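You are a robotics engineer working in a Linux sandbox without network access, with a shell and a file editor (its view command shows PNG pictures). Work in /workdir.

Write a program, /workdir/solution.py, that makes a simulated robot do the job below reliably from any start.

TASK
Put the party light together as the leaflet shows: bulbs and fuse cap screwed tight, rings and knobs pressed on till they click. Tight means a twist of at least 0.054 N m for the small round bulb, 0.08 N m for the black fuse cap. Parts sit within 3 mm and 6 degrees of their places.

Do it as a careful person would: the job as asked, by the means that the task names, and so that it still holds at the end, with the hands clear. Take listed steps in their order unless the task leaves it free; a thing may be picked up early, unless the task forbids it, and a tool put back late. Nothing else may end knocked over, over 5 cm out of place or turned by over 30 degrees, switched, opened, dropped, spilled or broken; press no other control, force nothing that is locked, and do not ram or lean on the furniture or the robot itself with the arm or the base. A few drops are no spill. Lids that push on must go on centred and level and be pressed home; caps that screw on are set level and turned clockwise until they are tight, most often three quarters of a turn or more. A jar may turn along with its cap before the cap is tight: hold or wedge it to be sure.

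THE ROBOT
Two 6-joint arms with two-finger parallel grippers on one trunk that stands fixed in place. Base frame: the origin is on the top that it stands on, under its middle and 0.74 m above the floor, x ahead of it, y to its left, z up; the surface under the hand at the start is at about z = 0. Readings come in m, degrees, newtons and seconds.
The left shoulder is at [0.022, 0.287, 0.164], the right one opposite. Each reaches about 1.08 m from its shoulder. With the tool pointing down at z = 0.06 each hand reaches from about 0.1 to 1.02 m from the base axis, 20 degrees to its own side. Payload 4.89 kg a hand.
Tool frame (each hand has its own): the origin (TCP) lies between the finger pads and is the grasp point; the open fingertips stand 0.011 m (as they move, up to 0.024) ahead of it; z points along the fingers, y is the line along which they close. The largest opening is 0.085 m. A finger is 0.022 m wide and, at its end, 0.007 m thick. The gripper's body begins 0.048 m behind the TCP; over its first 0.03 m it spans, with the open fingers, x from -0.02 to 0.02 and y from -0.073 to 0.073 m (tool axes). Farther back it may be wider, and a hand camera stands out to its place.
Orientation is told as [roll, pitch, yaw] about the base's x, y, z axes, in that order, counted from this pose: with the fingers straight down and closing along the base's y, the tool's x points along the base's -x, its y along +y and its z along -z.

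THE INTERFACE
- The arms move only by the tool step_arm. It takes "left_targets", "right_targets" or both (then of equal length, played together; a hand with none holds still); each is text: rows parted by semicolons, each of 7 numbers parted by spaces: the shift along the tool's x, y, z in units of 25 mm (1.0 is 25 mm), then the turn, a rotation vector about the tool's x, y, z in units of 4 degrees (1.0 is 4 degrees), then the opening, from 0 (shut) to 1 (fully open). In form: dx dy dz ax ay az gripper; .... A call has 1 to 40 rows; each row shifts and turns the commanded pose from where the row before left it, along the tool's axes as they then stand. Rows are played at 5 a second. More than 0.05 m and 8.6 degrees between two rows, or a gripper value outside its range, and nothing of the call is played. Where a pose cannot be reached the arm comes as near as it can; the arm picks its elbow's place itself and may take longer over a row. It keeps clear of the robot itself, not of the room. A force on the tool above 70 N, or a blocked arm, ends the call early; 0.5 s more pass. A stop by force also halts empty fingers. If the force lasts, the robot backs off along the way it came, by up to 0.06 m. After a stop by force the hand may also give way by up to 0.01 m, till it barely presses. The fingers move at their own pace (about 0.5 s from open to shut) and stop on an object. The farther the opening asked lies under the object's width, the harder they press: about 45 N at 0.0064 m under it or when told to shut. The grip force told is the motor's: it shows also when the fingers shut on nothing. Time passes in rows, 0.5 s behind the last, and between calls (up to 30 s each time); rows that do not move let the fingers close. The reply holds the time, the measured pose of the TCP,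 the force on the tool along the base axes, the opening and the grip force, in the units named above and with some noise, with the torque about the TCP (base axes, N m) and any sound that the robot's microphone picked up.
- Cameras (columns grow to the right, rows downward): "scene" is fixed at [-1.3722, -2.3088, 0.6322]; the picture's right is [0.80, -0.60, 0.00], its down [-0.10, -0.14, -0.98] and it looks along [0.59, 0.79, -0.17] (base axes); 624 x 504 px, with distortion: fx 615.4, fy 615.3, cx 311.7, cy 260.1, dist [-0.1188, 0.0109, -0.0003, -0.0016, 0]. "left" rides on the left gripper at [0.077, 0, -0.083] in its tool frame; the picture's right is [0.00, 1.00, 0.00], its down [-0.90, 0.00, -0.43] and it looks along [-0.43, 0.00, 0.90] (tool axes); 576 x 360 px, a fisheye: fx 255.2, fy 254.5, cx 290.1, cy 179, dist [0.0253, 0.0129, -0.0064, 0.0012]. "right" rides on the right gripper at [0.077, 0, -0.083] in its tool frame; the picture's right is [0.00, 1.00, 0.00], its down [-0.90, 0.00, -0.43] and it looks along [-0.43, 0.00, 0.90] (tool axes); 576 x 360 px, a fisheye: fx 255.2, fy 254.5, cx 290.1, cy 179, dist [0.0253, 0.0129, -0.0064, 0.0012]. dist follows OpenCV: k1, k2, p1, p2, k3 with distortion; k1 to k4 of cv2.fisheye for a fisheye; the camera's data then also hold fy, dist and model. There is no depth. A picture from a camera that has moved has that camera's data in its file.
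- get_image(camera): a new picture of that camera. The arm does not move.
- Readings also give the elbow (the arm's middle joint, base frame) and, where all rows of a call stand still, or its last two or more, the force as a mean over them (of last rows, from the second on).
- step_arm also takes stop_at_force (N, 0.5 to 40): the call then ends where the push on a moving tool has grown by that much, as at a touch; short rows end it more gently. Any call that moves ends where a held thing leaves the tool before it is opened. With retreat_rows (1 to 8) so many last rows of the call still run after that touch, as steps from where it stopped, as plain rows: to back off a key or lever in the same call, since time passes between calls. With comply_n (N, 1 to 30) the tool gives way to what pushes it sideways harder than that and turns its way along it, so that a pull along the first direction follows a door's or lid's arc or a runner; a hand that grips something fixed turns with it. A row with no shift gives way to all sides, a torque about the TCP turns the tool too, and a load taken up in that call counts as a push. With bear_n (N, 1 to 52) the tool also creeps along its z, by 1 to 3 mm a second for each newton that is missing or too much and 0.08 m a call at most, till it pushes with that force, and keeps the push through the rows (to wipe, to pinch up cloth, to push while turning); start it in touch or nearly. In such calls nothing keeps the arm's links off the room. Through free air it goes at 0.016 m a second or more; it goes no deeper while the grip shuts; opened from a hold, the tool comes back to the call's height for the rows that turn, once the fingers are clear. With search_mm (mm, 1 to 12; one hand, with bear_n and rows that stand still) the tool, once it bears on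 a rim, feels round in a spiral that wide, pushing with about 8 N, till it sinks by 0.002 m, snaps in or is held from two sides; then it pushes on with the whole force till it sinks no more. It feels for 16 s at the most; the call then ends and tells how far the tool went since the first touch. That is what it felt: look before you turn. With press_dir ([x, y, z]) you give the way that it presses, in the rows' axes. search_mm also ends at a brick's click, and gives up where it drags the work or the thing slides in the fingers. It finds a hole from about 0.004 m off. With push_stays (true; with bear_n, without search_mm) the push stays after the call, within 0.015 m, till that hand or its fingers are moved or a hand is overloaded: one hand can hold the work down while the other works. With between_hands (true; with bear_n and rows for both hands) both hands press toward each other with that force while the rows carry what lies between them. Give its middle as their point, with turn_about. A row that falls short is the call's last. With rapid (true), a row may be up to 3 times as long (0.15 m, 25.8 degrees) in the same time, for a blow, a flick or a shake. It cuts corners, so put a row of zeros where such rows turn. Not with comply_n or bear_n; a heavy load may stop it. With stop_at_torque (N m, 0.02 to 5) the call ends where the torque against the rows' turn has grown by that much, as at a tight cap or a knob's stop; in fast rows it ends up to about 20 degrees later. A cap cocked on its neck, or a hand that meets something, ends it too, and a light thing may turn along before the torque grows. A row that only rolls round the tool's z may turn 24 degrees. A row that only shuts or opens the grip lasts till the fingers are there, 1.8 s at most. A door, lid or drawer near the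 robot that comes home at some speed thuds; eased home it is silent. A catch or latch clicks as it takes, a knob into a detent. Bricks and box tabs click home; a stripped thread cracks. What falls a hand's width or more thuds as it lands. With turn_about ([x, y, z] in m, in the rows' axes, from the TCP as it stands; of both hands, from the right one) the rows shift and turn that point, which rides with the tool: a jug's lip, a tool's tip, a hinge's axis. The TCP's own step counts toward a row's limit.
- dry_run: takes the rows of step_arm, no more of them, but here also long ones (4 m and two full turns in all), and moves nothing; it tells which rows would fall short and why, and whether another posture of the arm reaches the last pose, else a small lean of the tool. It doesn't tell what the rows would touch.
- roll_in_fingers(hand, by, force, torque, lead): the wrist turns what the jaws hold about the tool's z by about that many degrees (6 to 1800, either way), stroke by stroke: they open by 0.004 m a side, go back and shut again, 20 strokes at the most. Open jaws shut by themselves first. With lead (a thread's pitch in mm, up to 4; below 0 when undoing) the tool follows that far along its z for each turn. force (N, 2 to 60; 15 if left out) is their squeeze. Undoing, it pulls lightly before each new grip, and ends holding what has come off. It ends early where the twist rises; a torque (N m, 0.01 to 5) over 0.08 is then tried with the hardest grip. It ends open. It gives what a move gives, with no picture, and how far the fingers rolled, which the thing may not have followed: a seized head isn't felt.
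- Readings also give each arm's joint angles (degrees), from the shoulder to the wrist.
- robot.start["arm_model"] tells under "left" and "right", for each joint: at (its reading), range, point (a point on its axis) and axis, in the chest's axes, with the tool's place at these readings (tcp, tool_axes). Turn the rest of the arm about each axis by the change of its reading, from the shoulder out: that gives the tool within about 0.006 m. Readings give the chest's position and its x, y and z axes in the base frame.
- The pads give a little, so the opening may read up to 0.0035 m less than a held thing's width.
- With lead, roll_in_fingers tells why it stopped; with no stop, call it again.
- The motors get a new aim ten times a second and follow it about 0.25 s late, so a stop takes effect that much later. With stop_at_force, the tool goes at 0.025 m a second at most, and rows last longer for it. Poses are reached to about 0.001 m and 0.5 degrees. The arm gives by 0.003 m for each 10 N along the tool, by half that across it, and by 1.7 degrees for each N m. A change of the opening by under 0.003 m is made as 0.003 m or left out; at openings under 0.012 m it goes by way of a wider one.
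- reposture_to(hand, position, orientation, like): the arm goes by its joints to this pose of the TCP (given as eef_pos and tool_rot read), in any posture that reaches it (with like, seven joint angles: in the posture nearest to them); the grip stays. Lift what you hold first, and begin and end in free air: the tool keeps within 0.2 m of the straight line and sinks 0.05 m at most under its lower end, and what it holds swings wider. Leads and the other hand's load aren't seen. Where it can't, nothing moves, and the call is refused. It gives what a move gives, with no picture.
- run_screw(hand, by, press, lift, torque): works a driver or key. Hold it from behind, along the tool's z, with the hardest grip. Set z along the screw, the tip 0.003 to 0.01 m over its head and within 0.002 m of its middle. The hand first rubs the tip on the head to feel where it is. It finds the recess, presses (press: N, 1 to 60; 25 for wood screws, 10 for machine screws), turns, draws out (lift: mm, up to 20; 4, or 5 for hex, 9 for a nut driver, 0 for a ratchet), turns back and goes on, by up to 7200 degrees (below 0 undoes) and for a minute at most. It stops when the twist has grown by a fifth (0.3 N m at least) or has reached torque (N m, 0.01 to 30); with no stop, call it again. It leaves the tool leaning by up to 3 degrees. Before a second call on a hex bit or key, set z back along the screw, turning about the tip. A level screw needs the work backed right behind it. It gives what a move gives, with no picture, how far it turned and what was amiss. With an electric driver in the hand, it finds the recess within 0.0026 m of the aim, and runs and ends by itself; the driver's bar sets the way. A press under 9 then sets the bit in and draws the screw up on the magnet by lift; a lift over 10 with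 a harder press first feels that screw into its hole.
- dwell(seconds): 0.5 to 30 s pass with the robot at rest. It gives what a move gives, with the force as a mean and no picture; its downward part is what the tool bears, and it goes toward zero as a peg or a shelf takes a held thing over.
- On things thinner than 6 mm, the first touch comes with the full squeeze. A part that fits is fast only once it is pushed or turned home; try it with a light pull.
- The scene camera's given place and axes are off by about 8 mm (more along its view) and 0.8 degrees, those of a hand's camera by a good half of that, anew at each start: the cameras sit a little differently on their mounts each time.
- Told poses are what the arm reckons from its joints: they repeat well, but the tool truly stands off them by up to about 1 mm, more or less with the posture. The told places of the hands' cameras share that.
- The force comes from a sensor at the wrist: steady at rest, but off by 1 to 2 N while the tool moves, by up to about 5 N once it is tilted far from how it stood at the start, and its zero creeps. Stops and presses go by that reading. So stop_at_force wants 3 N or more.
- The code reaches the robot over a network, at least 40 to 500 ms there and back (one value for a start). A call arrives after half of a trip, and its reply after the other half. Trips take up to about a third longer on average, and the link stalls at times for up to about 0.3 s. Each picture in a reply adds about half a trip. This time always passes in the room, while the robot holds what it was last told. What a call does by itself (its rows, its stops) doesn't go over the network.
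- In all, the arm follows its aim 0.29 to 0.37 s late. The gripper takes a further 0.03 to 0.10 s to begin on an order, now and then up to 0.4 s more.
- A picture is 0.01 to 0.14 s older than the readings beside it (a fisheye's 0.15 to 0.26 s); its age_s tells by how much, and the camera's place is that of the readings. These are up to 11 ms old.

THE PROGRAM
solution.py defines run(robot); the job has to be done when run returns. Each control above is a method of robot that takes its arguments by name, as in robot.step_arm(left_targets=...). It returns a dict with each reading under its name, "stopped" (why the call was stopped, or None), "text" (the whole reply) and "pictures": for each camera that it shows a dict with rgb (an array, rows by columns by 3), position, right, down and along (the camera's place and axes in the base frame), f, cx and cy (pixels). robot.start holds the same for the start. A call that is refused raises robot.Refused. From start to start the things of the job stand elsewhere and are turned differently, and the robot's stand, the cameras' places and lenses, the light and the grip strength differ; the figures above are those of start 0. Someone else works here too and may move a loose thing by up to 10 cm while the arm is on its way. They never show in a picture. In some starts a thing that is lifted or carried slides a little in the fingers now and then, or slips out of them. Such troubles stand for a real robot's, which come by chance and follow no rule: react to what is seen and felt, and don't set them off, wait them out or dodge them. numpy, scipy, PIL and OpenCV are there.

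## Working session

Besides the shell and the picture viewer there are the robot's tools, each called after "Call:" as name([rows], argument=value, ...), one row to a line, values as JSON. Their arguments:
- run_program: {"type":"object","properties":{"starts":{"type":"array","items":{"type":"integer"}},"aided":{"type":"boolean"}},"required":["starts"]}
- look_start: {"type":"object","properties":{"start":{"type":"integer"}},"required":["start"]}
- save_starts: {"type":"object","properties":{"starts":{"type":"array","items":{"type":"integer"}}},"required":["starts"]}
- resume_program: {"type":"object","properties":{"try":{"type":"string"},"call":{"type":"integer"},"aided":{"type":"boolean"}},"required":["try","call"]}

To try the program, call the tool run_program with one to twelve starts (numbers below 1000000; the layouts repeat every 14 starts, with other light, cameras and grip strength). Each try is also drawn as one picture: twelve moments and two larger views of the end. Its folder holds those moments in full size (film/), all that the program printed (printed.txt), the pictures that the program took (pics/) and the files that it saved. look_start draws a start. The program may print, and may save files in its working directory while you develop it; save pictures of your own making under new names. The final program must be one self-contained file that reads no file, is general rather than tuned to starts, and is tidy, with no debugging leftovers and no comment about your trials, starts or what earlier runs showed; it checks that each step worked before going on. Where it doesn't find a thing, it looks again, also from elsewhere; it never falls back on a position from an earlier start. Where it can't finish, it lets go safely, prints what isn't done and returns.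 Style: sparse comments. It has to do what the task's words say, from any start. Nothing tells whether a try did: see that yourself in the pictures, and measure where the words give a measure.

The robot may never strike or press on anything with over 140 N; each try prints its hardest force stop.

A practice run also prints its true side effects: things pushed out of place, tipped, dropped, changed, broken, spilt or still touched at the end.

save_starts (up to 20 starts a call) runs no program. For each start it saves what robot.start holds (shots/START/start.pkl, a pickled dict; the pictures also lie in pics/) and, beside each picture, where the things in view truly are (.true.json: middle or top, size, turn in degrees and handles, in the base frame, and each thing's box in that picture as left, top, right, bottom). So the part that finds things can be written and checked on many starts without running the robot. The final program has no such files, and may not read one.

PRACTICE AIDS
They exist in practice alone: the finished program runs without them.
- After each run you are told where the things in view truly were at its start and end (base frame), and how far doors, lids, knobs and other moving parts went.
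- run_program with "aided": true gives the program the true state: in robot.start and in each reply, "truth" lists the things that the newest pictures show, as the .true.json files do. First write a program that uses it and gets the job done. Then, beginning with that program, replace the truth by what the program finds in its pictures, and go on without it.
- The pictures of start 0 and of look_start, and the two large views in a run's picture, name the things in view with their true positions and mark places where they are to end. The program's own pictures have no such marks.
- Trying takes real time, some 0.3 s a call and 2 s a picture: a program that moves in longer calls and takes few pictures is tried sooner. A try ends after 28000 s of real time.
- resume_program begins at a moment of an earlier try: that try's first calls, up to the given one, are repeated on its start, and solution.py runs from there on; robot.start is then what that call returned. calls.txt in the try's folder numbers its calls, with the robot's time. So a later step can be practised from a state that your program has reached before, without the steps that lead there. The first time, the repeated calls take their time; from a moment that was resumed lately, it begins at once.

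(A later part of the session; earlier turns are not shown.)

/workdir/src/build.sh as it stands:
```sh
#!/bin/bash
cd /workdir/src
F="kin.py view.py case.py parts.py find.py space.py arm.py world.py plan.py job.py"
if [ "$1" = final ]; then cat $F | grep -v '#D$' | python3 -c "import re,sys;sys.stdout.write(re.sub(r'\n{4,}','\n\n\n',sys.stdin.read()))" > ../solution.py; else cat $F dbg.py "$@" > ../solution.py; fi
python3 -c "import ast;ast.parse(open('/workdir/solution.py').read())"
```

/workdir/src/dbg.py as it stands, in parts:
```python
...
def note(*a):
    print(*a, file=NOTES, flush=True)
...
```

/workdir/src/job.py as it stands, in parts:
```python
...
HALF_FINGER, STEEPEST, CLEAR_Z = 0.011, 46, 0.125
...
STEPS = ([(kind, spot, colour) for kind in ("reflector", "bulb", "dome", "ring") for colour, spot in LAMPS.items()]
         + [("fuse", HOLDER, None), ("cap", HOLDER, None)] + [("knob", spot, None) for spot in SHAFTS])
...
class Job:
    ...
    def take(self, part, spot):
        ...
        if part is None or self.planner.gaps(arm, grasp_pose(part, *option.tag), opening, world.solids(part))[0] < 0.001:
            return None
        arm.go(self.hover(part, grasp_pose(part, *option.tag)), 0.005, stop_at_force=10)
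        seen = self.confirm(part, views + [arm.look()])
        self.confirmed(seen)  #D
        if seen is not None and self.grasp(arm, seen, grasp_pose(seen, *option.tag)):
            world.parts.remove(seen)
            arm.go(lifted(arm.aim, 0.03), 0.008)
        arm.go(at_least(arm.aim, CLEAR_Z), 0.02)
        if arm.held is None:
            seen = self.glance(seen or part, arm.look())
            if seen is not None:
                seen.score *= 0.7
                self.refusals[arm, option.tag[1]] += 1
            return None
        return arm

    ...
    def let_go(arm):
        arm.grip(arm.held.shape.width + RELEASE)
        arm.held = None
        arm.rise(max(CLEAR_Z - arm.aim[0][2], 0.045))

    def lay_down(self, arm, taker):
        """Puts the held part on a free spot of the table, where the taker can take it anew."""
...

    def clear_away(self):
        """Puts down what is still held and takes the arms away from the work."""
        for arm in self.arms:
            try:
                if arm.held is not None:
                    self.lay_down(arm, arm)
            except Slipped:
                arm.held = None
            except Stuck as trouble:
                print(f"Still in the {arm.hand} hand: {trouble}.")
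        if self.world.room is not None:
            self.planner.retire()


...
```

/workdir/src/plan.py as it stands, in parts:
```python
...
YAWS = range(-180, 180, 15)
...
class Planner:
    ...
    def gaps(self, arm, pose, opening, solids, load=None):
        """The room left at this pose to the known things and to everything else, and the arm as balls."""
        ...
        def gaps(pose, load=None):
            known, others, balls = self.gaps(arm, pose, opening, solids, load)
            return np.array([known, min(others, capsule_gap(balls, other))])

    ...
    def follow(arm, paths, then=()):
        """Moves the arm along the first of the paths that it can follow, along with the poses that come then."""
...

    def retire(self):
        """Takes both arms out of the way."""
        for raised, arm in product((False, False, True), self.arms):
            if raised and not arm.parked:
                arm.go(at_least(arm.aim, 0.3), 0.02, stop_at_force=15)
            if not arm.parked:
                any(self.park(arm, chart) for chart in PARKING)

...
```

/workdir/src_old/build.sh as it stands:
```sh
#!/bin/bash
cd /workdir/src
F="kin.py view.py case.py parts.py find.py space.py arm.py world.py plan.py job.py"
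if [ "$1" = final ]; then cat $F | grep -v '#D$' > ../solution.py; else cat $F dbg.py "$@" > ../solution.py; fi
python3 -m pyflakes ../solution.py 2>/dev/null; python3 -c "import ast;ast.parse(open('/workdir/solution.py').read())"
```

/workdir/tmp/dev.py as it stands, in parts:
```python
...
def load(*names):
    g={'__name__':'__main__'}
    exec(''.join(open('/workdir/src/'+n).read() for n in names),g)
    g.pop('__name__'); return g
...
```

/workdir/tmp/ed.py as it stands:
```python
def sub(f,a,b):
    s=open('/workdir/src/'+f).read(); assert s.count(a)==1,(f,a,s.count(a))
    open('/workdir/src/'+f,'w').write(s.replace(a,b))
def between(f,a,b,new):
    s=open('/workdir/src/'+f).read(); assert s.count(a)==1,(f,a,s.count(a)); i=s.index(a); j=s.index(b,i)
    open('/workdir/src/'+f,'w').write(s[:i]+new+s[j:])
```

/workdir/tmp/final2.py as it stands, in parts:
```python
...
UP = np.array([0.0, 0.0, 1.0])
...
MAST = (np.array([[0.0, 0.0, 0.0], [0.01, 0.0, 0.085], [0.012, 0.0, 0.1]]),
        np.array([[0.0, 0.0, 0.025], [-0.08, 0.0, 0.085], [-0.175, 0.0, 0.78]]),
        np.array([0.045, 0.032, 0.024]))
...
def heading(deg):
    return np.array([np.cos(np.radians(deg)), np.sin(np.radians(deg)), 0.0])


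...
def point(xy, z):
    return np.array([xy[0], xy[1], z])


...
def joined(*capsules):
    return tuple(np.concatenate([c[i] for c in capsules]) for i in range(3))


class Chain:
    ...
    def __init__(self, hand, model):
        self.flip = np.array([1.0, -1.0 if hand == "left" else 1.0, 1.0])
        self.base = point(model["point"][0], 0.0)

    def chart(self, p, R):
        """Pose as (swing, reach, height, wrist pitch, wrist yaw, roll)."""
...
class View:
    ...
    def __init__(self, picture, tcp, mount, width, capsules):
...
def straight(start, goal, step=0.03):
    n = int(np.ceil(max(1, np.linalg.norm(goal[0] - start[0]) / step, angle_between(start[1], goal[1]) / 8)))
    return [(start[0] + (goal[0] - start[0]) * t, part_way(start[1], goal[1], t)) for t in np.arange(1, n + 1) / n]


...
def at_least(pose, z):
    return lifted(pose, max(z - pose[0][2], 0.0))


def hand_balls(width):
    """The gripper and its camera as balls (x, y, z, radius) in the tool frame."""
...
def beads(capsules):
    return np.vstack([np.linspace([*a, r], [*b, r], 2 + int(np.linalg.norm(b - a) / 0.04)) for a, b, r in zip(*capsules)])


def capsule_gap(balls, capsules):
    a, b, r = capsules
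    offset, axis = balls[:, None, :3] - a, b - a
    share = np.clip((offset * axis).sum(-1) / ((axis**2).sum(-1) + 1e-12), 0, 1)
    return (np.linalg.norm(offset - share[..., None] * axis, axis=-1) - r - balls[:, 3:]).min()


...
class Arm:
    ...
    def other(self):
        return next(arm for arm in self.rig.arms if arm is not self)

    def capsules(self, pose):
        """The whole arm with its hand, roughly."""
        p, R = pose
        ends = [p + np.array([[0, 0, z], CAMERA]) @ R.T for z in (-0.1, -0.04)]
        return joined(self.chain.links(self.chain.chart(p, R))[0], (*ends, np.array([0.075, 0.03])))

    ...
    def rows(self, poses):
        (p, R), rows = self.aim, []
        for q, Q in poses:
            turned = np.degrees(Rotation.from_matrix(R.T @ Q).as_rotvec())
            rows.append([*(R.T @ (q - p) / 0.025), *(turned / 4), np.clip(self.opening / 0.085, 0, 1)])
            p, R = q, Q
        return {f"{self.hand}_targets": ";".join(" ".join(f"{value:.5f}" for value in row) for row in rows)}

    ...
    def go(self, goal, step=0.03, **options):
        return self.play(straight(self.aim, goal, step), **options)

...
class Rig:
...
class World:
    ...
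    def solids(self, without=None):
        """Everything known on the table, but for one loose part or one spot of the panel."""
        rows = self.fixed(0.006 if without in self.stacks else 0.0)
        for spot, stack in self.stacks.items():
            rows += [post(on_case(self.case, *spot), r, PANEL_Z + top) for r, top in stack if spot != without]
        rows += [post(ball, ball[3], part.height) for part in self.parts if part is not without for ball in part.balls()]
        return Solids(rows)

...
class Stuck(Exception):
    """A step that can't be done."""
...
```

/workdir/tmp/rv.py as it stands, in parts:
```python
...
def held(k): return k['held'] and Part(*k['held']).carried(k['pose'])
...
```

Call:
resume_program(try="043_start230", call=179)

```text
start 230: the program ran to its end; ended at 288 s after 8 calls; force stops 0; side effects: party reflector is still touched; picture: runs/045_start230/film.png
truly, at the start (base frame, m): party light case middle [0.305, 0.14, 0.039], turned -90.0 degrees; lamp reflector middle [0.18, 0.184, 0.007], turned -155.0 degrees; red lamp dome middle [0.357, 0.407, 0.026], turned -106.0 degrees; lamp reflector middle [0.068, 0.305, 0.007], turned -91.0 degrees; yellow lamp dome middle [0.425, 0.506, 0.026], turned 27.0 degrees; lamp reflector middle [0.177, 0.109, 0.007], turned -65.0 degrees; green lamp dome middle [0.185, 0.508, 0.026], turned 95.0 degrees; lamp reflector middle [0.177, 0.423, 0.007], turned -144.0 degrees; blue lamp dome middle [0.326, 0.582, 0.026], turned 12.0 degrees; cartridge fuse middle [0.244, -0.279, 0.021], turned -104.0 degrees; small round bulb middle [0.178, 0.033, 0.01], turned -45.0 degrees; chrome dome ring middle [0.447, 0.082, 0.007], turned 114.0 degrees; small round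 bulb middle [0.374, -0.155, 0.01], turned -108.0 degrees; chrome dome ring middle [0.383, -0.225, 0.007], turned -79.0 degrees; small round bulb middle [0.473, -0.207, 0.01], turned 135.0 degrees; chrome dome ring middle [0.444, -0.123, 0.007], turned 15.0 degrees
truly, at the end (base frame, m): party light case middle [0.305, 0.14, 0.039], turned -90.0 degrees; lamp reflector middle [0.333, 0.184, 0.071], turned -154.0 degrees; red lamp dome middle [0.357, 0.407, 0.026], turned -106.0 degrees; lamp reflector middle [0.333, 0.272, 0.071], turned -121.0 degrees; yellow lamp dome middle [0.425, 0.506, 0.026], turned 27.0 degrees; lamp reflector middle [0.331, 0.096, 0.071], turned -64.0 degrees; green lamp dome middle [0.185, 0.508, 0.026], turned 95.0 degrees; lamp reflector middle [0.177, 0.423, 0.025], turned -145.0 degrees; blue lamp dome middle [0.326, 0.582, 0.026], turned 12.0 degrees; cartridge fuse middle [0.244, -0.279, 0.021], turned -104.0 degrees; small round bulb middle [0.178, 0.033, 0.01], turned -45.0 degrees; chrome dome ring middle [0.447, 0.082, 0.007], turned 114.0 degrees; small round bulb middle [0.374, -0.155, 0.01], turned -108.0 degrees; chrome dome ring middle [0.383, -0.225, 0.007], turned -79.0 degrees; small round bulb middle [0.473, -0.207, 0.01], turned 135.0 degrees; chrome dome ring middle [0.444, -0.123, 0.007], turned 15.0 degrees
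  0.029    4.242   65.543 -100.157] other [-160.244    0.479    0.298    0.2     89.9     -0.044]
up right hand would fall short: row 5, 6, 7, 8, 9, 10, 11, 12, 13, 14, 15, 16, 17, 18, 19, 20 (row 5: the arm would meet the robot's body; short by 0.005 m and 0.0 degrees; another posture of the arm reaches the last pose)
back every row is in reach
tobase every row is in reach
time: 286.6
left_eef_pos: [-0.3456, 0.7085, 0.2976]
left_tool_rot: [-0.1, 0.2, 160.2]
left_wrist_force: [0.6, 0.3, -0.2]
left_torque: [-0.04, 0.1, -0.02]
left_gripper_width: 0.0498
left_grip_force: 0.1
left_joint angles: [-160.2, -1.2, 0.0, 98.4, 97.0, 89.9, -0.1]
left_elbow: [0.0711, 0.424, 0.5889]
right_eef_pos: [0.1823, 0.4214, 0.047]
right_tool_rot: [0.0, -24.8, 165.0]
right_wrist_force: [-0.2, -2.0, -0.7]
right_torque: [0.27, 0.02, -0.14]
right_gripper_width: 0.0372
right_grip_force: 21.0
right_joint angles: [65.7, 57.8, 0.0, 49.5, 103.0, 65.5, -100.1]
right_elbow: [0.2011, -0.0891, 0.3898]
right hand out of reach, approached as far as the arm can: row 3 (row 3: the arm would meet the robot's body; short by 0.004 m and 0.0 degrees)
right joints allow a turn about the tool's z of: [0.0, -20.0]
chest position: [-0.0001, -0.0001, 0.1642]
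chest axes: [[1.0, 0.0, 0.0], [0.0, 1.0, 0.0], [0.0, 0.0, 1.0]]
time: 287.5
left_eef_pos: [-0.3456, 0.7085, 0.2977]
left_tool_rot: [-0.1, 0.2, 160.2]
left_wrist_force: [0.4, 0.5, -0.3]
left_torque: [-0.06, 0.05, -0.02]
left_gripper_width: 0.0498
left_grip_force: 0.1
left_joint angles: [-160.2, -1.2, 0.0, 98.4, 97.0, 89.9, -0.1]
left_elbow: [0.0711, 0.424, 0.5889]
right_eef_pos: [0.1823, 0.4214, 0.0469]
right_tool_rot: [0.0, -24.8, 165.0]
right_wrist_force: [0.1, -2.1, -0.7]
right_torque: [0.29, 0.06, -0.14]
right_gripper_width: 0.0372
right_grip_force: 21.5
right_joint angles: [65.7, 57.8, 0.0, 49.5, 103.0, 65.5, -100.2]
right_elbow: [0.2011, -0.0891, 0.3898]
right hand out of reach, approached as far as the arm can: row 1 (row 1: the arm would meet the robot's body; short by 0.02 m and 0.0 degrees)
right joints allow a turn about the tool's z of: [0.0, -20.0]
chest position: [-0.0001, -0.0001, 0.1642]
chest axes: [[1.0, 0.0, 0.0], [0.0, 1.0, 0.0], [0.0, 0.0, 1.0]]
up right hand would fall short: row 1, 2, 3, 4, 5, 6, 7, 8, 9, 10, 11, 12, 13, 14, 15, 16, 17, 18, 19, 20 (row 1: the arm would meet the robot's body; short by 0.005 m and 0.0 degrees; another posture of the arm reaches the last pose)
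back every row is in reach
tobase every row is in reach
```

```bash
cd /workdir/src; cat > x9.py <<'EOF'

def run(robot):
    rig = Rig.__new__(Rig)
    import pickle
    base = pickle.load(open('/workdir/shots/0/start.pkl', 'rb')) if 'arm_model' not in robot.start else robot.start
    robot.start.setdefault('arm_model', base['arm_model'])
    rig.__init__(robot)
    arm = rig.arms[1]
    arm.opening = arm.width
    print('pose', arm.pose[0], arm.width)
    def dry(name, zs):
        poses = [(point(arm.aim[0], z), arm.aim[1]) for z in zs]
        print(name, robot.dry_run(**arm.rows(poses))['text'][:260])
    z0 = arm.aim[0][2]
    dry('down fine', np.linspace(z0, 0.028, 20))
    dry('down coarse', [0.055, 0.028])
    dry('down up coarse', [0.055, 0.028, 0.055, 0.125])
    dry('down up fine', [0.055, 0.028, *np.linspace(0.028, 0.125, 20)])
    dry('up', np.linspace(z0, 0.3, 20))
    arm.opening = 0.032
    dry('narrow down fine', np.linspace(z0, 0.028, 20))
    dry('narrow down up fine', [0.055, 0.028, *np.linspace(0.028, 0.125, 20)])
    for z in (0.125, 0.09, 0.06, 0.045, 0.028):
        pose = (point(arm.aim[0], z), arm.aim[1])
        links = arm.chain.links(arm.chain.chart(*pose))[0]
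        hand = hand_balls(0.05); hand[:, :3] = pose[0] + hand[:, :3] @ pose[1].T
        oc = arm.other.capsules(arm.other.aim)
        print(z, 'hand', [round(capsule_gap(hand, [q[i:i + 1] for q in oc]), 3) for i in range(5)],
              'links', [round(capsule_gap(beads([q[j:j + 1] for q in links]), joined(MAST, [q[:4] for q in oc])), 3) for j in range(2, 9)])
EOF
./build.sh x9.py
```

```text
(no output)
```

Call:
resume_program(try="043_start230", call=174)

```text
start 230: the program ran to its end; ended at 275 s after 7 calls; force stops 0; side effects: none; picture: runs/046_start230/film.png
truly, at the start (base frame, m): party light case middle [0.305, 0.14, 0.039], turned -90.0 degrees; lamp reflector middle [0.18, 0.184, 0.007], turned -155.0 degrees; red lamp dome middle [0.357, 0.407, 0.026], turned -106.0 degrees; lamp reflector middle [0.068, 0.305, 0.007], turned -91.0 degrees; yellow lamp dome middle [0.425, 0.506, 0.026], turned 27.0 degrees; lamp reflector middle [0.177, 0.109, 0.007], turned -65.0 degrees; green lamp dome middle [0.185, 0.508, 0.026], turned 95.0 degrees; lamp reflector middle [0.177, 0.423, 0.007], turned -144.0 degrees; blue lamp dome middle [0.326, 0.582, 0.026], turned 12.0 degrees; cartridge fuse middle [0.244, -0.279, 0.021], turned -104.0 degrees; small round bulb middle [0.178, 0.033, 0.01], turned -45.0 degrees; chrome dome ring middle [0.447, 0.082, 0.007], turned 114.0 degrees; small round bulb middle [0.374, -0.155, 0.01], turned -108.0 degrees; chrome dome ring middle [0.383, -0.225, 0.007], turned -79.0 degrees; small round bulb middle [0.473, -0.207, 0.01], turned 135.0 degrees; chrome dome ring middle [0.444, -0.123, 0.007], turned 15.0 degrees
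truly, at the end (base frame, m): party light case middle [0.305, 0.14, 0.039], turned -90.0 degrees; lamp reflector middle [0.333, 0.184, 0.071], turned -154.0 degrees; red lamp dome middle [0.357, 0.407, 0.026], turned -106.0 degrees; lamp reflector middle [0.333, 0.272, 0.071], turned -121.0 degrees; yellow lamp dome middle [0.425, 0.506, 0.026], turned 27.0 degrees; lamp reflector middle [0.331, 0.096, 0.071], turned -64.0 degrees; green lamp dome middle [0.185, 0.508, 0.026], turned 95.0 degrees; lamp reflector middle [0.177, 0.423, 0.007], turned -144.0 degrees; blue lamp dome middle [0.326, 0.582, 0.026], turned 12.0 degrees; cartridge fuse middle [0.244, -0.279, 0.021], turned -104.0 degrees; small round bulb middle [0.178, 0.033, 0.01], turned -45.0 degrees; chrome dome ring middle [0.447, 0.082, 0.007], turned 114.0 degrees; small round bulb middle [0.374, -0.155, 0.01], turned -108.0 degrees; chrome dome ring middle [0.383, -0.225, 0.007], turned -79.0 degrees; small round bulb middle [0.473, -0.207, 0.01], turned 135.0 degrees; chrome dome ring middle [0.444, -0.123, 0.007], turned 15.0 degrees
pose [0.1795 0.4209 0.1245] 0.0543
down fine every row is in reach
down coarse every row is in reach
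down up coarse every row is in reach
down up fine every row is in reach
up every row is in reach
narrow down fine every row is in reach
narrow down up fine every row is in reach
0.125 hand [np.float64(0.05), np.float64(0.037), np.float64(0.043), np.float64(0.064), np.float64(0.276)] links [np.float64(0.272), np.float64(0.071), np.float64(0.062), np.float64(0.214), np.float64(0.17), np.float64(0.132), np.float64(0.114)]
0.09 hand [np.float64(0.032), np.float64(0.037), np.float64(0.051), np.float64(0.071), np.float64(0.308)] links [np.float64(0.272), np.float64(0.069), np.float64(0.06), np.float64(0.212), np.float64(0.15), np.float64(0.133), np.float64(0.107)]
0.06 hand [np.float64(0.023), np.float64(0.038), np.float64(0.051), np.float64(0.078), np.float64(0.336)] links [np.float64(0.272), np.float64(0.066), np.float64(0.059), np.float64(0.211), np.float64(0.135), np.float64(0.132), np.float64(0.098)]
0.045 hand [np.float64(0.021), np.float64(0.041), np.float64(0.053), np.float64(0.083), np.float64(0.35)] links [np.float64(0.272), np.float64(0.065), np.float64(0.058), np.float64(0.21), np.float64(0.129), np.float64(0.126), np.float64(0.094)]
0.028 hand [np.float64(0.021), np.float64(0.047), np.float64(0.056), np.float64(0.09), np.float64(0.366)] links [np.float64(0.272), np.float64(0.064), np.float64(0.057), np.float64(0.208), np.float64(0.123), np.float64(0.12), np.float64(0.091)]
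```

```bash
cd /workdir; cat runs/046_start230/printed.txt
```

```text
pose [0.1795 0.4209 0.1245] 0.0543
down fine every row is in reach
down coarse every row is in reach
down up coarse every row is in reach
down up fine every row is in reach
up every row is in reach
narrow down fine every row is in reach
narrow down up fine every row is in reach
0.125 hand [np.float64(0.05), np.float64(0.037), np.float64(0.043), np.float64(0.064), np.float64(0.276)] links [np.float64(0.272), np.float64(0.071), np.float64(0.062), np.float64(0.214), np.float64(0.17), np.float64(0.132), np.float64(0.114)]
0.09 hand [np.float64(0.032), np.float64(0.037), np.float64(0.051), np.float64(0.071), np.float64(0.308)] links [np.float64(0.272), np.float64(0.069), np.float64(0.06), np.float64(0.212), np.float64(0.15), np.float64(0.133), np.float64(0.107)]
0.06 hand [np.float64(0.023), np.float64(0.038), np.float64(0.051), np.float64(0.078), np.float64(0.336)] links [np.float64(0.272), np.float64(0.066), np.float64(0.059), np.float64(0.211), np.float64(0.135), np.float64(0.132), np.float64(0.098)]
0.045 hand [np.float64(0.021), np.float64(0.041), np.float64(0.053), np.float64(0.083), np.float64(0.35)] links [np.float64(0.272), np.float64(0.065), np.float64(0.058), np.float64(0.21), np.float64(0.129), np.float64(0.126), np.float64(0.094)]
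0.028 hand [np.float64(0.021), np.float64(0.047), np.float64(0.056), np.float64(0.09), np.float64(0.366)] links [np.float64(0.272), np.float64(0.064), np.float64(0.057), np.float64(0.208), np.float64(0.123), np.float64(0.12), np.float64(0.091)]
```

```bash
cd /workdir/src; PYTHONPATH=../tmp python3 - <<'EOF'
from ed import sub
sub('plan.py', '''    def retire(self):
        """Takes both arms out of the way."""
        for raised, arm in product((False, False, True), self.arms):
            if raised and not arm.parked:
                arm.go(at_least(arm.aim, 0.3), 0.02, stop_at_force=15)
''', '''    def slant_up(self, arm, z):
        """Rises on a slant to this height, if the robot's own body has barred the straight way."""
        (p, R), solids, opening = arm.aim, self.world.solids(), max(arm.width, arm.opening)

        def room(path):
            return min(min(self.gaps(arm, pose, opening, solids, arm.held)[:2]) for pose in path)

        if p[2] < z - 0.01:
            paths = [straight(arm.aim, (p + (z - p[2]) * (UP + slope * heading(yaw)), R), 0.015)
                     for slope, yaw in product((0.4, 0.9), YAWS[::2])]
            self.follow(arm, sorted((path for path in paths if room(path) > 0), key=room, reverse=True))
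            note(f"   SLANT {np.round([room(path) for path in paths], 3)} {np.round(arm.aim[0] - p, 3)}")  #D

    def retire(self):
        """Takes both arms out of the way."""
        for raised, arm in product((False, False, True), self.arms):
            if raised and not arm.parked:
                arm.go(at_least(arm.aim, 0.3), 0.02, stop_at_force=15)
                self.slant_up(arm, 0.3)
''')
sub('job.py', '''        arm.go(at_least(arm.aim, CLEAR_Z), 0.02)
        if arm.held is None:
''', '''        arm.go(at_least(arm.aim, CLEAR_Z), 0.02)
        self.planner.slant_up(arm, CLEAR_Z)
        if arm.held is None:
''')
sub('job.py', '''    def clear_away(self):
        """Puts down what is still held and takes the arms away from the work."""
        for arm in self.arms:
            try:
                if arm.held is not None:
                    self.lay_down(arm, arm)
            except Slipped:
                arm.held = None
            except Stuck as trouble:
                print(f"Still in the {arm.hand} hand: {trouble}.")
''', '''    def empty_hand(self, arm):
        """Puts the held part on a free spot or, if none is in reach, on what lies beneath it."""
        try:
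            self.lay_down(arm, arm)
        except Stuck:
            if arm.go((point(arm.aim[0], 0.0), arm.aim[1]), 0.003, stop_at_force=3)["stopped"]:
                self.let_go(arm)
            else:
                print(f"The {arm.held.name} is still in the {arm.hand} hand: there is nothing to put it on.")

    def clear_away(self):
        """Puts down what is still held and takes the arms away from the work."""
        for arm in self.arms:
            try:
                if arm.held is not None:
                    self.empty_hand(arm)
            except Slipped:
                arm.held = None
''')
EOF
cat > x9.py <<'EOF'

STEPS[:] = [s for s in STEPS if s[0] == 'reflector']
_go = Job.grasp_options
def _grasp_options(self, part, spot):
    near = np.linalg.norm(part.p[:2] - [0.177, 0.423]) < 0.02
    for o in _go(self, part, spot):
        if near and o.arm.hand == 'right' and o.tag == (165, -25): o.cost -= 200
        yield o
Job.grasp_options = _grasp_options
EOF
./build.sh x9.py
```

```text
(no output)
```

Call:
run_program(starts=[230])

```text
start 230: the program ran to its end; ended at 362 s after 211 calls; force stops 0; side effects: none; picture: runs/047_start230/film.png
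truly, at the start (base frame, m): party light case middle [0.305, 0.14, 0.039], turned -90.0 degrees; lamp reflector middle [0.18, 0.184, 0.007], turned -155.0 degrees; red lamp dome middle [0.357, 0.407, 0.026], turned -106.0 degrees; lamp reflector middle [0.068, 0.305, 0.007], turned -91.0 degrees; yellow lamp dome middle [0.425, 0.506, 0.026], turned 27.0 degrees; lamp reflector middle [0.177, 0.109, 0.007], turned -65.0 degrees; green lamp dome middle [0.185, 0.508, 0.026], turned 95.0 degrees; lamp reflector middle [0.177, 0.423, 0.007], turned -144.0 degrees; blue lamp dome middle [0.326, 0.582, 0.026], turned 12.0 degrees; cartridge fuse middle [0.244, -0.279, 0.021], turned -104.0 degrees; small round bulb middle [0.178, 0.033, 0.01], turned -45.0 degrees; chrome dome ring middle [0.447, 0.082, 0.007], turned 114.0 degrees; small round bulb middle [0.374, -0.155, 0.01], turned -108.0 degrees; chrome dome ring middle [0.383, -0.225, 0.007], turned -79.0 degrees; small round bulb middle [0.473, -0.207, 0.01], turned 135.0 degrees; chrome dome ring middle [0.444, -0.123, 0.007], turned 15.0 degrees
truly, at the end (base frame, m): party light case middle [0.304, 0.139, 0.039], turned -90.0 degrees; lamp reflector middle [0.332, 0.095, 0.071], turned 175.0 degrees; red lamp dome middle [0.357, 0.407, 0.026], turned -106.0 degrees; lamp reflector middle [0.331, 0.271, 0.071], turned -121.0 degrees; yellow lamp dome middle [0.425, 0.506, 0.026], turned 27.0 degrees; lamp reflector middle [0.332, 0.008, 0.071], turned -94.0 degrees; green lamp dome middle [0.185, 0.508, 0.026], turned 95.0 degrees; lamp reflector middle [0.332, 0.184, 0.071], turned 75.0 degrees; blue lamp dome middle [0.326, 0.582, 0.026], turned 12.0 degrees; cartridge fuse middle [0.244, -0.279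, 0.021], turned -104.0 degrees; small round bulb middle [0.178, 0.033, 0.01], turned -45.0 degrees; chrome dome ring middle [0.447, 0.082, 0.007], turned 114.0 degrees; small round bulb middle [0.374, -0.155, 0.01], turned -108.0 degrees; chrome dome ring middle [0.383, -0.225, 0.007], turned -79.0 degrees; small round bulb middle [0.473, -0.207, 0.01], turned 135.0 degrees; chrome dome ring middle [0.444, -0.123, 0.007], turned 15.0 degrees
left 0 sim 362.0 real 387
```

```bash
cd /workdir; d=$(ls -d runs/*_start230 | tail -1); echo $d; cut -c1-260 $d/notes.txt | tail -40
```

```text
runs/047_start230
   [116 step] stopped in row 9 (right hand): the force on the tool changed by as much as was asked; the commanded pose now lies on the row's line, as far along as the tool got
   down 11.9 [ 0.5  0.9 -0.1]
   [117 step] the right tool went since the first touch: [0.0001, -0.0006, -0.0002] | stopped in row 3 (right hand): it sank and bears again, or is held from two sides; the commanded pose is now the measured one
   felt 0.0 [0.  0.2 1.2]
   pic 47 is_in_place
   seen [-0.8 -0.2] 0.74
== reflector green t=279.1 call 120
take reflector [0.181 0.185 0.   ] right (15, 0)
   pic 48 take
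   glance [(array([-1.3, -1.4]), np.float64(0.72))]
   pic 49 take
   confirm [-0.1  0.2] 0.0 0.78 0.83
   grip 0.0372 21.5
   pic 50 sight
   case [ 0.2 -0.2  0.5 -0.9] 0.97
   seat (-15,)
   pic 51 sight
   case [-0.1 -0.1  0.3  0. ] 0.97
   [135 step] stopped in row 19 (right hand): the force on the tool changed by as much as was asked; the commanded pose now lies on the row's line, as far along as the tool got
   down 0.2 [0.  0.4 0.7]
   pic 52 is_in_place
   seen [-0.7 -0.3] 0.75
== reflector blue t=309.4 call 138
take reflector [0.176 0.109 0.   ] left (-15, 0)
   pic 53 take
   glance [(array([ 1.1, -0.3]), np.float64(0.61))]
   pic 54 take
   confirm [0.1 0.2] 0.0 0.73 0.84
   grip 0.0372 21.6
   pic 55 sight
   case [0.4 0.4 1.1 3.1] 0.96
   seat (-45,)
   pic 56 sight
   case [ 0.1 -0.1  1.6  0.2] 0.99
   [155 step] stopped in row 8 (left hand): the force on the tool changed by as much as was asked; the commanded pose now lies on the row's line, as far along as the tool got
   down 11.7 [-0.3  0.  -0.3]
   [156 step] the left tool went since the first touch: [-0.0002, 0.0001, -0.0108] | stopped in row 3 (left hand): it sank and bears again, or is held from two sides; the commanded pose is now the measured one
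   felt -0.1 [ 0.3  0.4 -0.3]
   pic 57 is_in_place
   seen [-0.2 -0.8] 0.62
```

```bash
cd /workdir; grep -n -E "take |SLANT|lay down|out of reach|==|LOST|SWUNG" runs/047_start230/notes.txt | cut -c1-330; grep -n "slant_up\|empty_hand" src/*.py
```

```text
16:== reflector red t=119.7 call 58
26:take reflector [0.069 0.306 0.   ] right (105, -15)
43:== reflector yellow t=172.5 call 77
44:take reflector [0.176 0.423 0.   ] right (165, -25)
50:   [86 step] right hand out of reach, approached as far as the arm can: row 3 (row 3: the arm would meet the robot's body; short by 0.005 m and 0.0 degrees)
51:   [87 step] right hand out of reach, approached as far as the arm can: row 1 (row 1: the arm would meet the robot's body; short by 0.02 m and 0.0 degrees)
53:   SLANT [ 0.007  0.012  0.015  0.015  0.015  0.015  0.015  0.015  0.015  0.015  0.015  0.01  -0.032 -0.014  0.012  0.012  0.012  0.012  0.012 -1.    -1.    -1.    -1.    -0.02 ] [-0.    -0.032  0.079]
55:   SWUNG 35 [-2. -2. -3.]
57:   lay down at [ 0.189 -0.11   0.033] axis [1. 0. 0.] tool [-0.5  -0.   -0.87]
63:take reflector [ 0.171 -0.11   0.019] right (0, 58)
80:== reflector green t=279.1 call 120
81:take reflector [0.181 0.185 0.   ] right (15, 0)
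96:== reflector blue t=309.4 call 138
97:take reflector [0.176 0.109 0.   ] left (-15, 0)
src/job.py:319:        self.planner.slant_up(arm, CLEAR_Z)
src/job.py:562:    def empty_hand(self, arm):
src/job.py:577:                    self.empty_hand(arm)
src/plan.py:112:    def slant_up(self, arm, z):
src/plan.py:130:                self.slant_up(arm, 0.3)
```

```bash
cd /workdir/src; cat > x10.py <<'EOF'

def _seat(self, arm, spot):
    raise Stuck('forced')
def _lay(self, arm, taker):
    raise Stuck('forced')
Job.seat, Job.lay_down = _seat, _lay
EOF
./build.sh x10.py
```

```text
(no output)
```

Call:
run_program(starts=[230])

```text
start 230: the program ran to its end; ended at 167 s after 102 calls; force stops 0; side effects: none; picture: runs/048_start230/film.png
truly, at the start (base frame, m): party light case middle [0.305, 0.14, 0.039], turned -90.0 degrees; lamp reflector middle [0.18, 0.184, 0.007], turned -155.0 degrees; red lamp dome middle [0.357, 0.407, 0.026], turned -106.0 degrees; lamp reflector middle [0.068, 0.305, 0.007], turned -91.0 degrees; yellow lamp dome middle [0.425, 0.506, 0.026], turned 27.0 degrees; lamp reflector middle [0.177, 0.109, 0.007], turned -65.0 degrees; green lamp dome middle [0.185, 0.508, 0.026], turned 95.0 degrees; lamp reflector middle [0.177, 0.423, 0.007], turned -144.0 degrees; blue lamp dome middle [0.326, 0.582, 0.026], turned 12.0 degrees; cartridge fuse middle [0.244, -0.279, 0.021], turned -104.0 degrees; small round bulb middle [0.178, 0.033, 0.01], turned -45.0 degrees; chrome dome ring middle [0.447, 0.082, 0.007], turned 114.0 degrees; small round bulb middle [0.374, -0.155, 0.01], turned -108.0 degrees; chrome dome ring middle [0.383, -0.225, 0.007], turned -79.0 degrees; small round bulb middle [0.473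, -0.207, 0.01], turned 135.0 degrees; chrome dome ring middle [0.444, -0.123, 0.007], turned 15.0 degrees
truly, at the end (base frame, m): party light case middle [0.305, 0.14, 0.039], turned -90.0 degrees; lamp reflector middle [0.18, 0.184, 0.007], turned -155.0 degrees; red lamp dome middle [0.357, 0.407, 0.026], turned -106.0 degrees; lamp reflector middle [0.068, 0.305, 0.007], turned -91.0 degrees; yellow lamp dome middle [0.425, 0.506, 0.026], turned 27.0 degrees; lamp reflector middle [0.177, 0.109, 0.007], turned -65.0 degrees; green lamp dome middle [0.185, 0.508, 0.026], turned 95.0 degrees; lamp reflector middle [0.177, 0.423, 0.007], turned -144.0 degrees; blue lamp dome middle [0.326, 0.582, 0.026], turned 12.0 degrees; cartridge fuse middle [0.244, -0.279, 0.021], turned -104.0 degrees; small round bulb middle [0.178, 0.033, 0.01], turned -45.0 degrees; chrome dome ring middle [0.447, 0.082, 0.007], turned 114.0 degrees; small round bulb middle [0.374, -0.155, 0.01], turned -108.0 degrees; chrome dome ring middle [0.383, -0.225, 0.007], turned -79.0 degrees; small round bulb middle [0.473, -0.207, 0.01], turned 135.0 degrees; chrome dome ring middle [0.444, -0.123, 0.007], turned 15.0 degrees
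Stopped: forced. Not done: red reflector, yellow reflector, green reflector, blue reflector, red bulb, yellow bulb, green bulb, blue bulb, red dome, yellow dome, green dome, blue dome, red ring, yellow ring, green ring, blue ring, fuse, cap, knob, knob
left 20 sim 167.4 real 156
```

```bash
cd /workdir; d=$(ls -d runs/*_start230 | tail -1); echo $d; cut -c1-220 $d/notes.txt | tail -10; cd src; ./build.sh final; cd ..; cp solution.py tmp/final3.py; diff tmp/final2.py solution.py; python3 -m pyflakes solution.py 2>&1 | head; grep -n "note(\|#D\|open(" solution.py | head
```

```text
runs/048_start230
   dry right [ 74.93   0.7    0.03 -10.71  79.44 -44.08] [-160.01    0.48    0.3    -0.     90.03   -0.07] right hand would fall short: row 12, 13 (row 12: the arm would meet the robot's body; short by 0.032 m and 0.0 de
   dry right [ 74.93   0.7    0.03 -10.71  79.44 -44.08] [-160.01    0.48    0.3    -0.     90.03   -0.07] right hand would fall short: row 22, 23 (row 22: the arm would meet the robot's body; short by 0.032 m and 0.0 de
   dry right [ 76.12   0.7    0.03 -13.2   82.82 -28.05] [-160.01    0.48    0.3    -0.     90.03   -0.07] right hand would fall short: row 2, 3 (row 2: the arm would meet the robot's body; short by 0.035 m and 0.0 degre
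take reflector [0.069 0.306 0.   ] right (90, -15)
   pic 32 take
   glance [(array([-1.2, -1.1]), np.float64(0.69))]
   pic 33 take
   confirm [ 0.1 -0.5] 0.0 0.75 0.82
   grip 0.038 22.0
   [70 step] stopped in row 34 (right hand): the force on the tool changed by as much as was asked; the commanded pose now lies on the row's line, as far along as the tool got
1282a1283,1294
>     def slant_up(self, arm, z):
>         """Rises on a slant to this height, if the robot's own body has barred the straight way."""
>         (p, R), solids, opening = arm.aim, self.world.solids(), max(arm.width, arm.opening)
> 
>         def room(path):
>             return min(min(self.gaps(arm, pose, opening, solids, arm.held)[:2]) for pose in path)
> 
>         if p[2] < z - 0.01:
>             paths = [straight(arm.aim, (p + (z - p[2]) * (UP + slope * heading(yaw)), R), 0.015)
>                      for slope, yaw in product((0.4, 0.9), YAWS[::2])]
>             self.follow(arm, sorted((path for path in paths if room(path) > 0), key=room, reverse=True))
> 
1287a1300
>                 self.slant_up(arm, 0.3)
1611a1625
>         self.planner.slant_up(arm, CLEAR_Z)
1837a1852,1861
>     def empty_hand(self, arm):
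>         """Puts the held part on a free spot or, if none is in reach, on what lies beneath it."""
>         try:
>             self.lay_down(arm, arm)
>         except Stuck:
>             if arm.go((point(arm.aim[0], 0.0), arm.aim[1]), 0.003, stop_at_force=3)["stopped"]:
>                 self.let_go(arm)
>             else:
>                 print(f"The {arm.held.name} is still in the {arm.hand} hand: there is nothing to put it on.")
> 
1843c1867
<                     self.lay_down(arm, arm)
---
>                     self.empty_hand(arm)
1846,1847d1869
<             except Stuck as trouble:
<                 print(f"Still in the {arm.hand} hand: {trouble}.")
python3.13: No module named pyflakes
```

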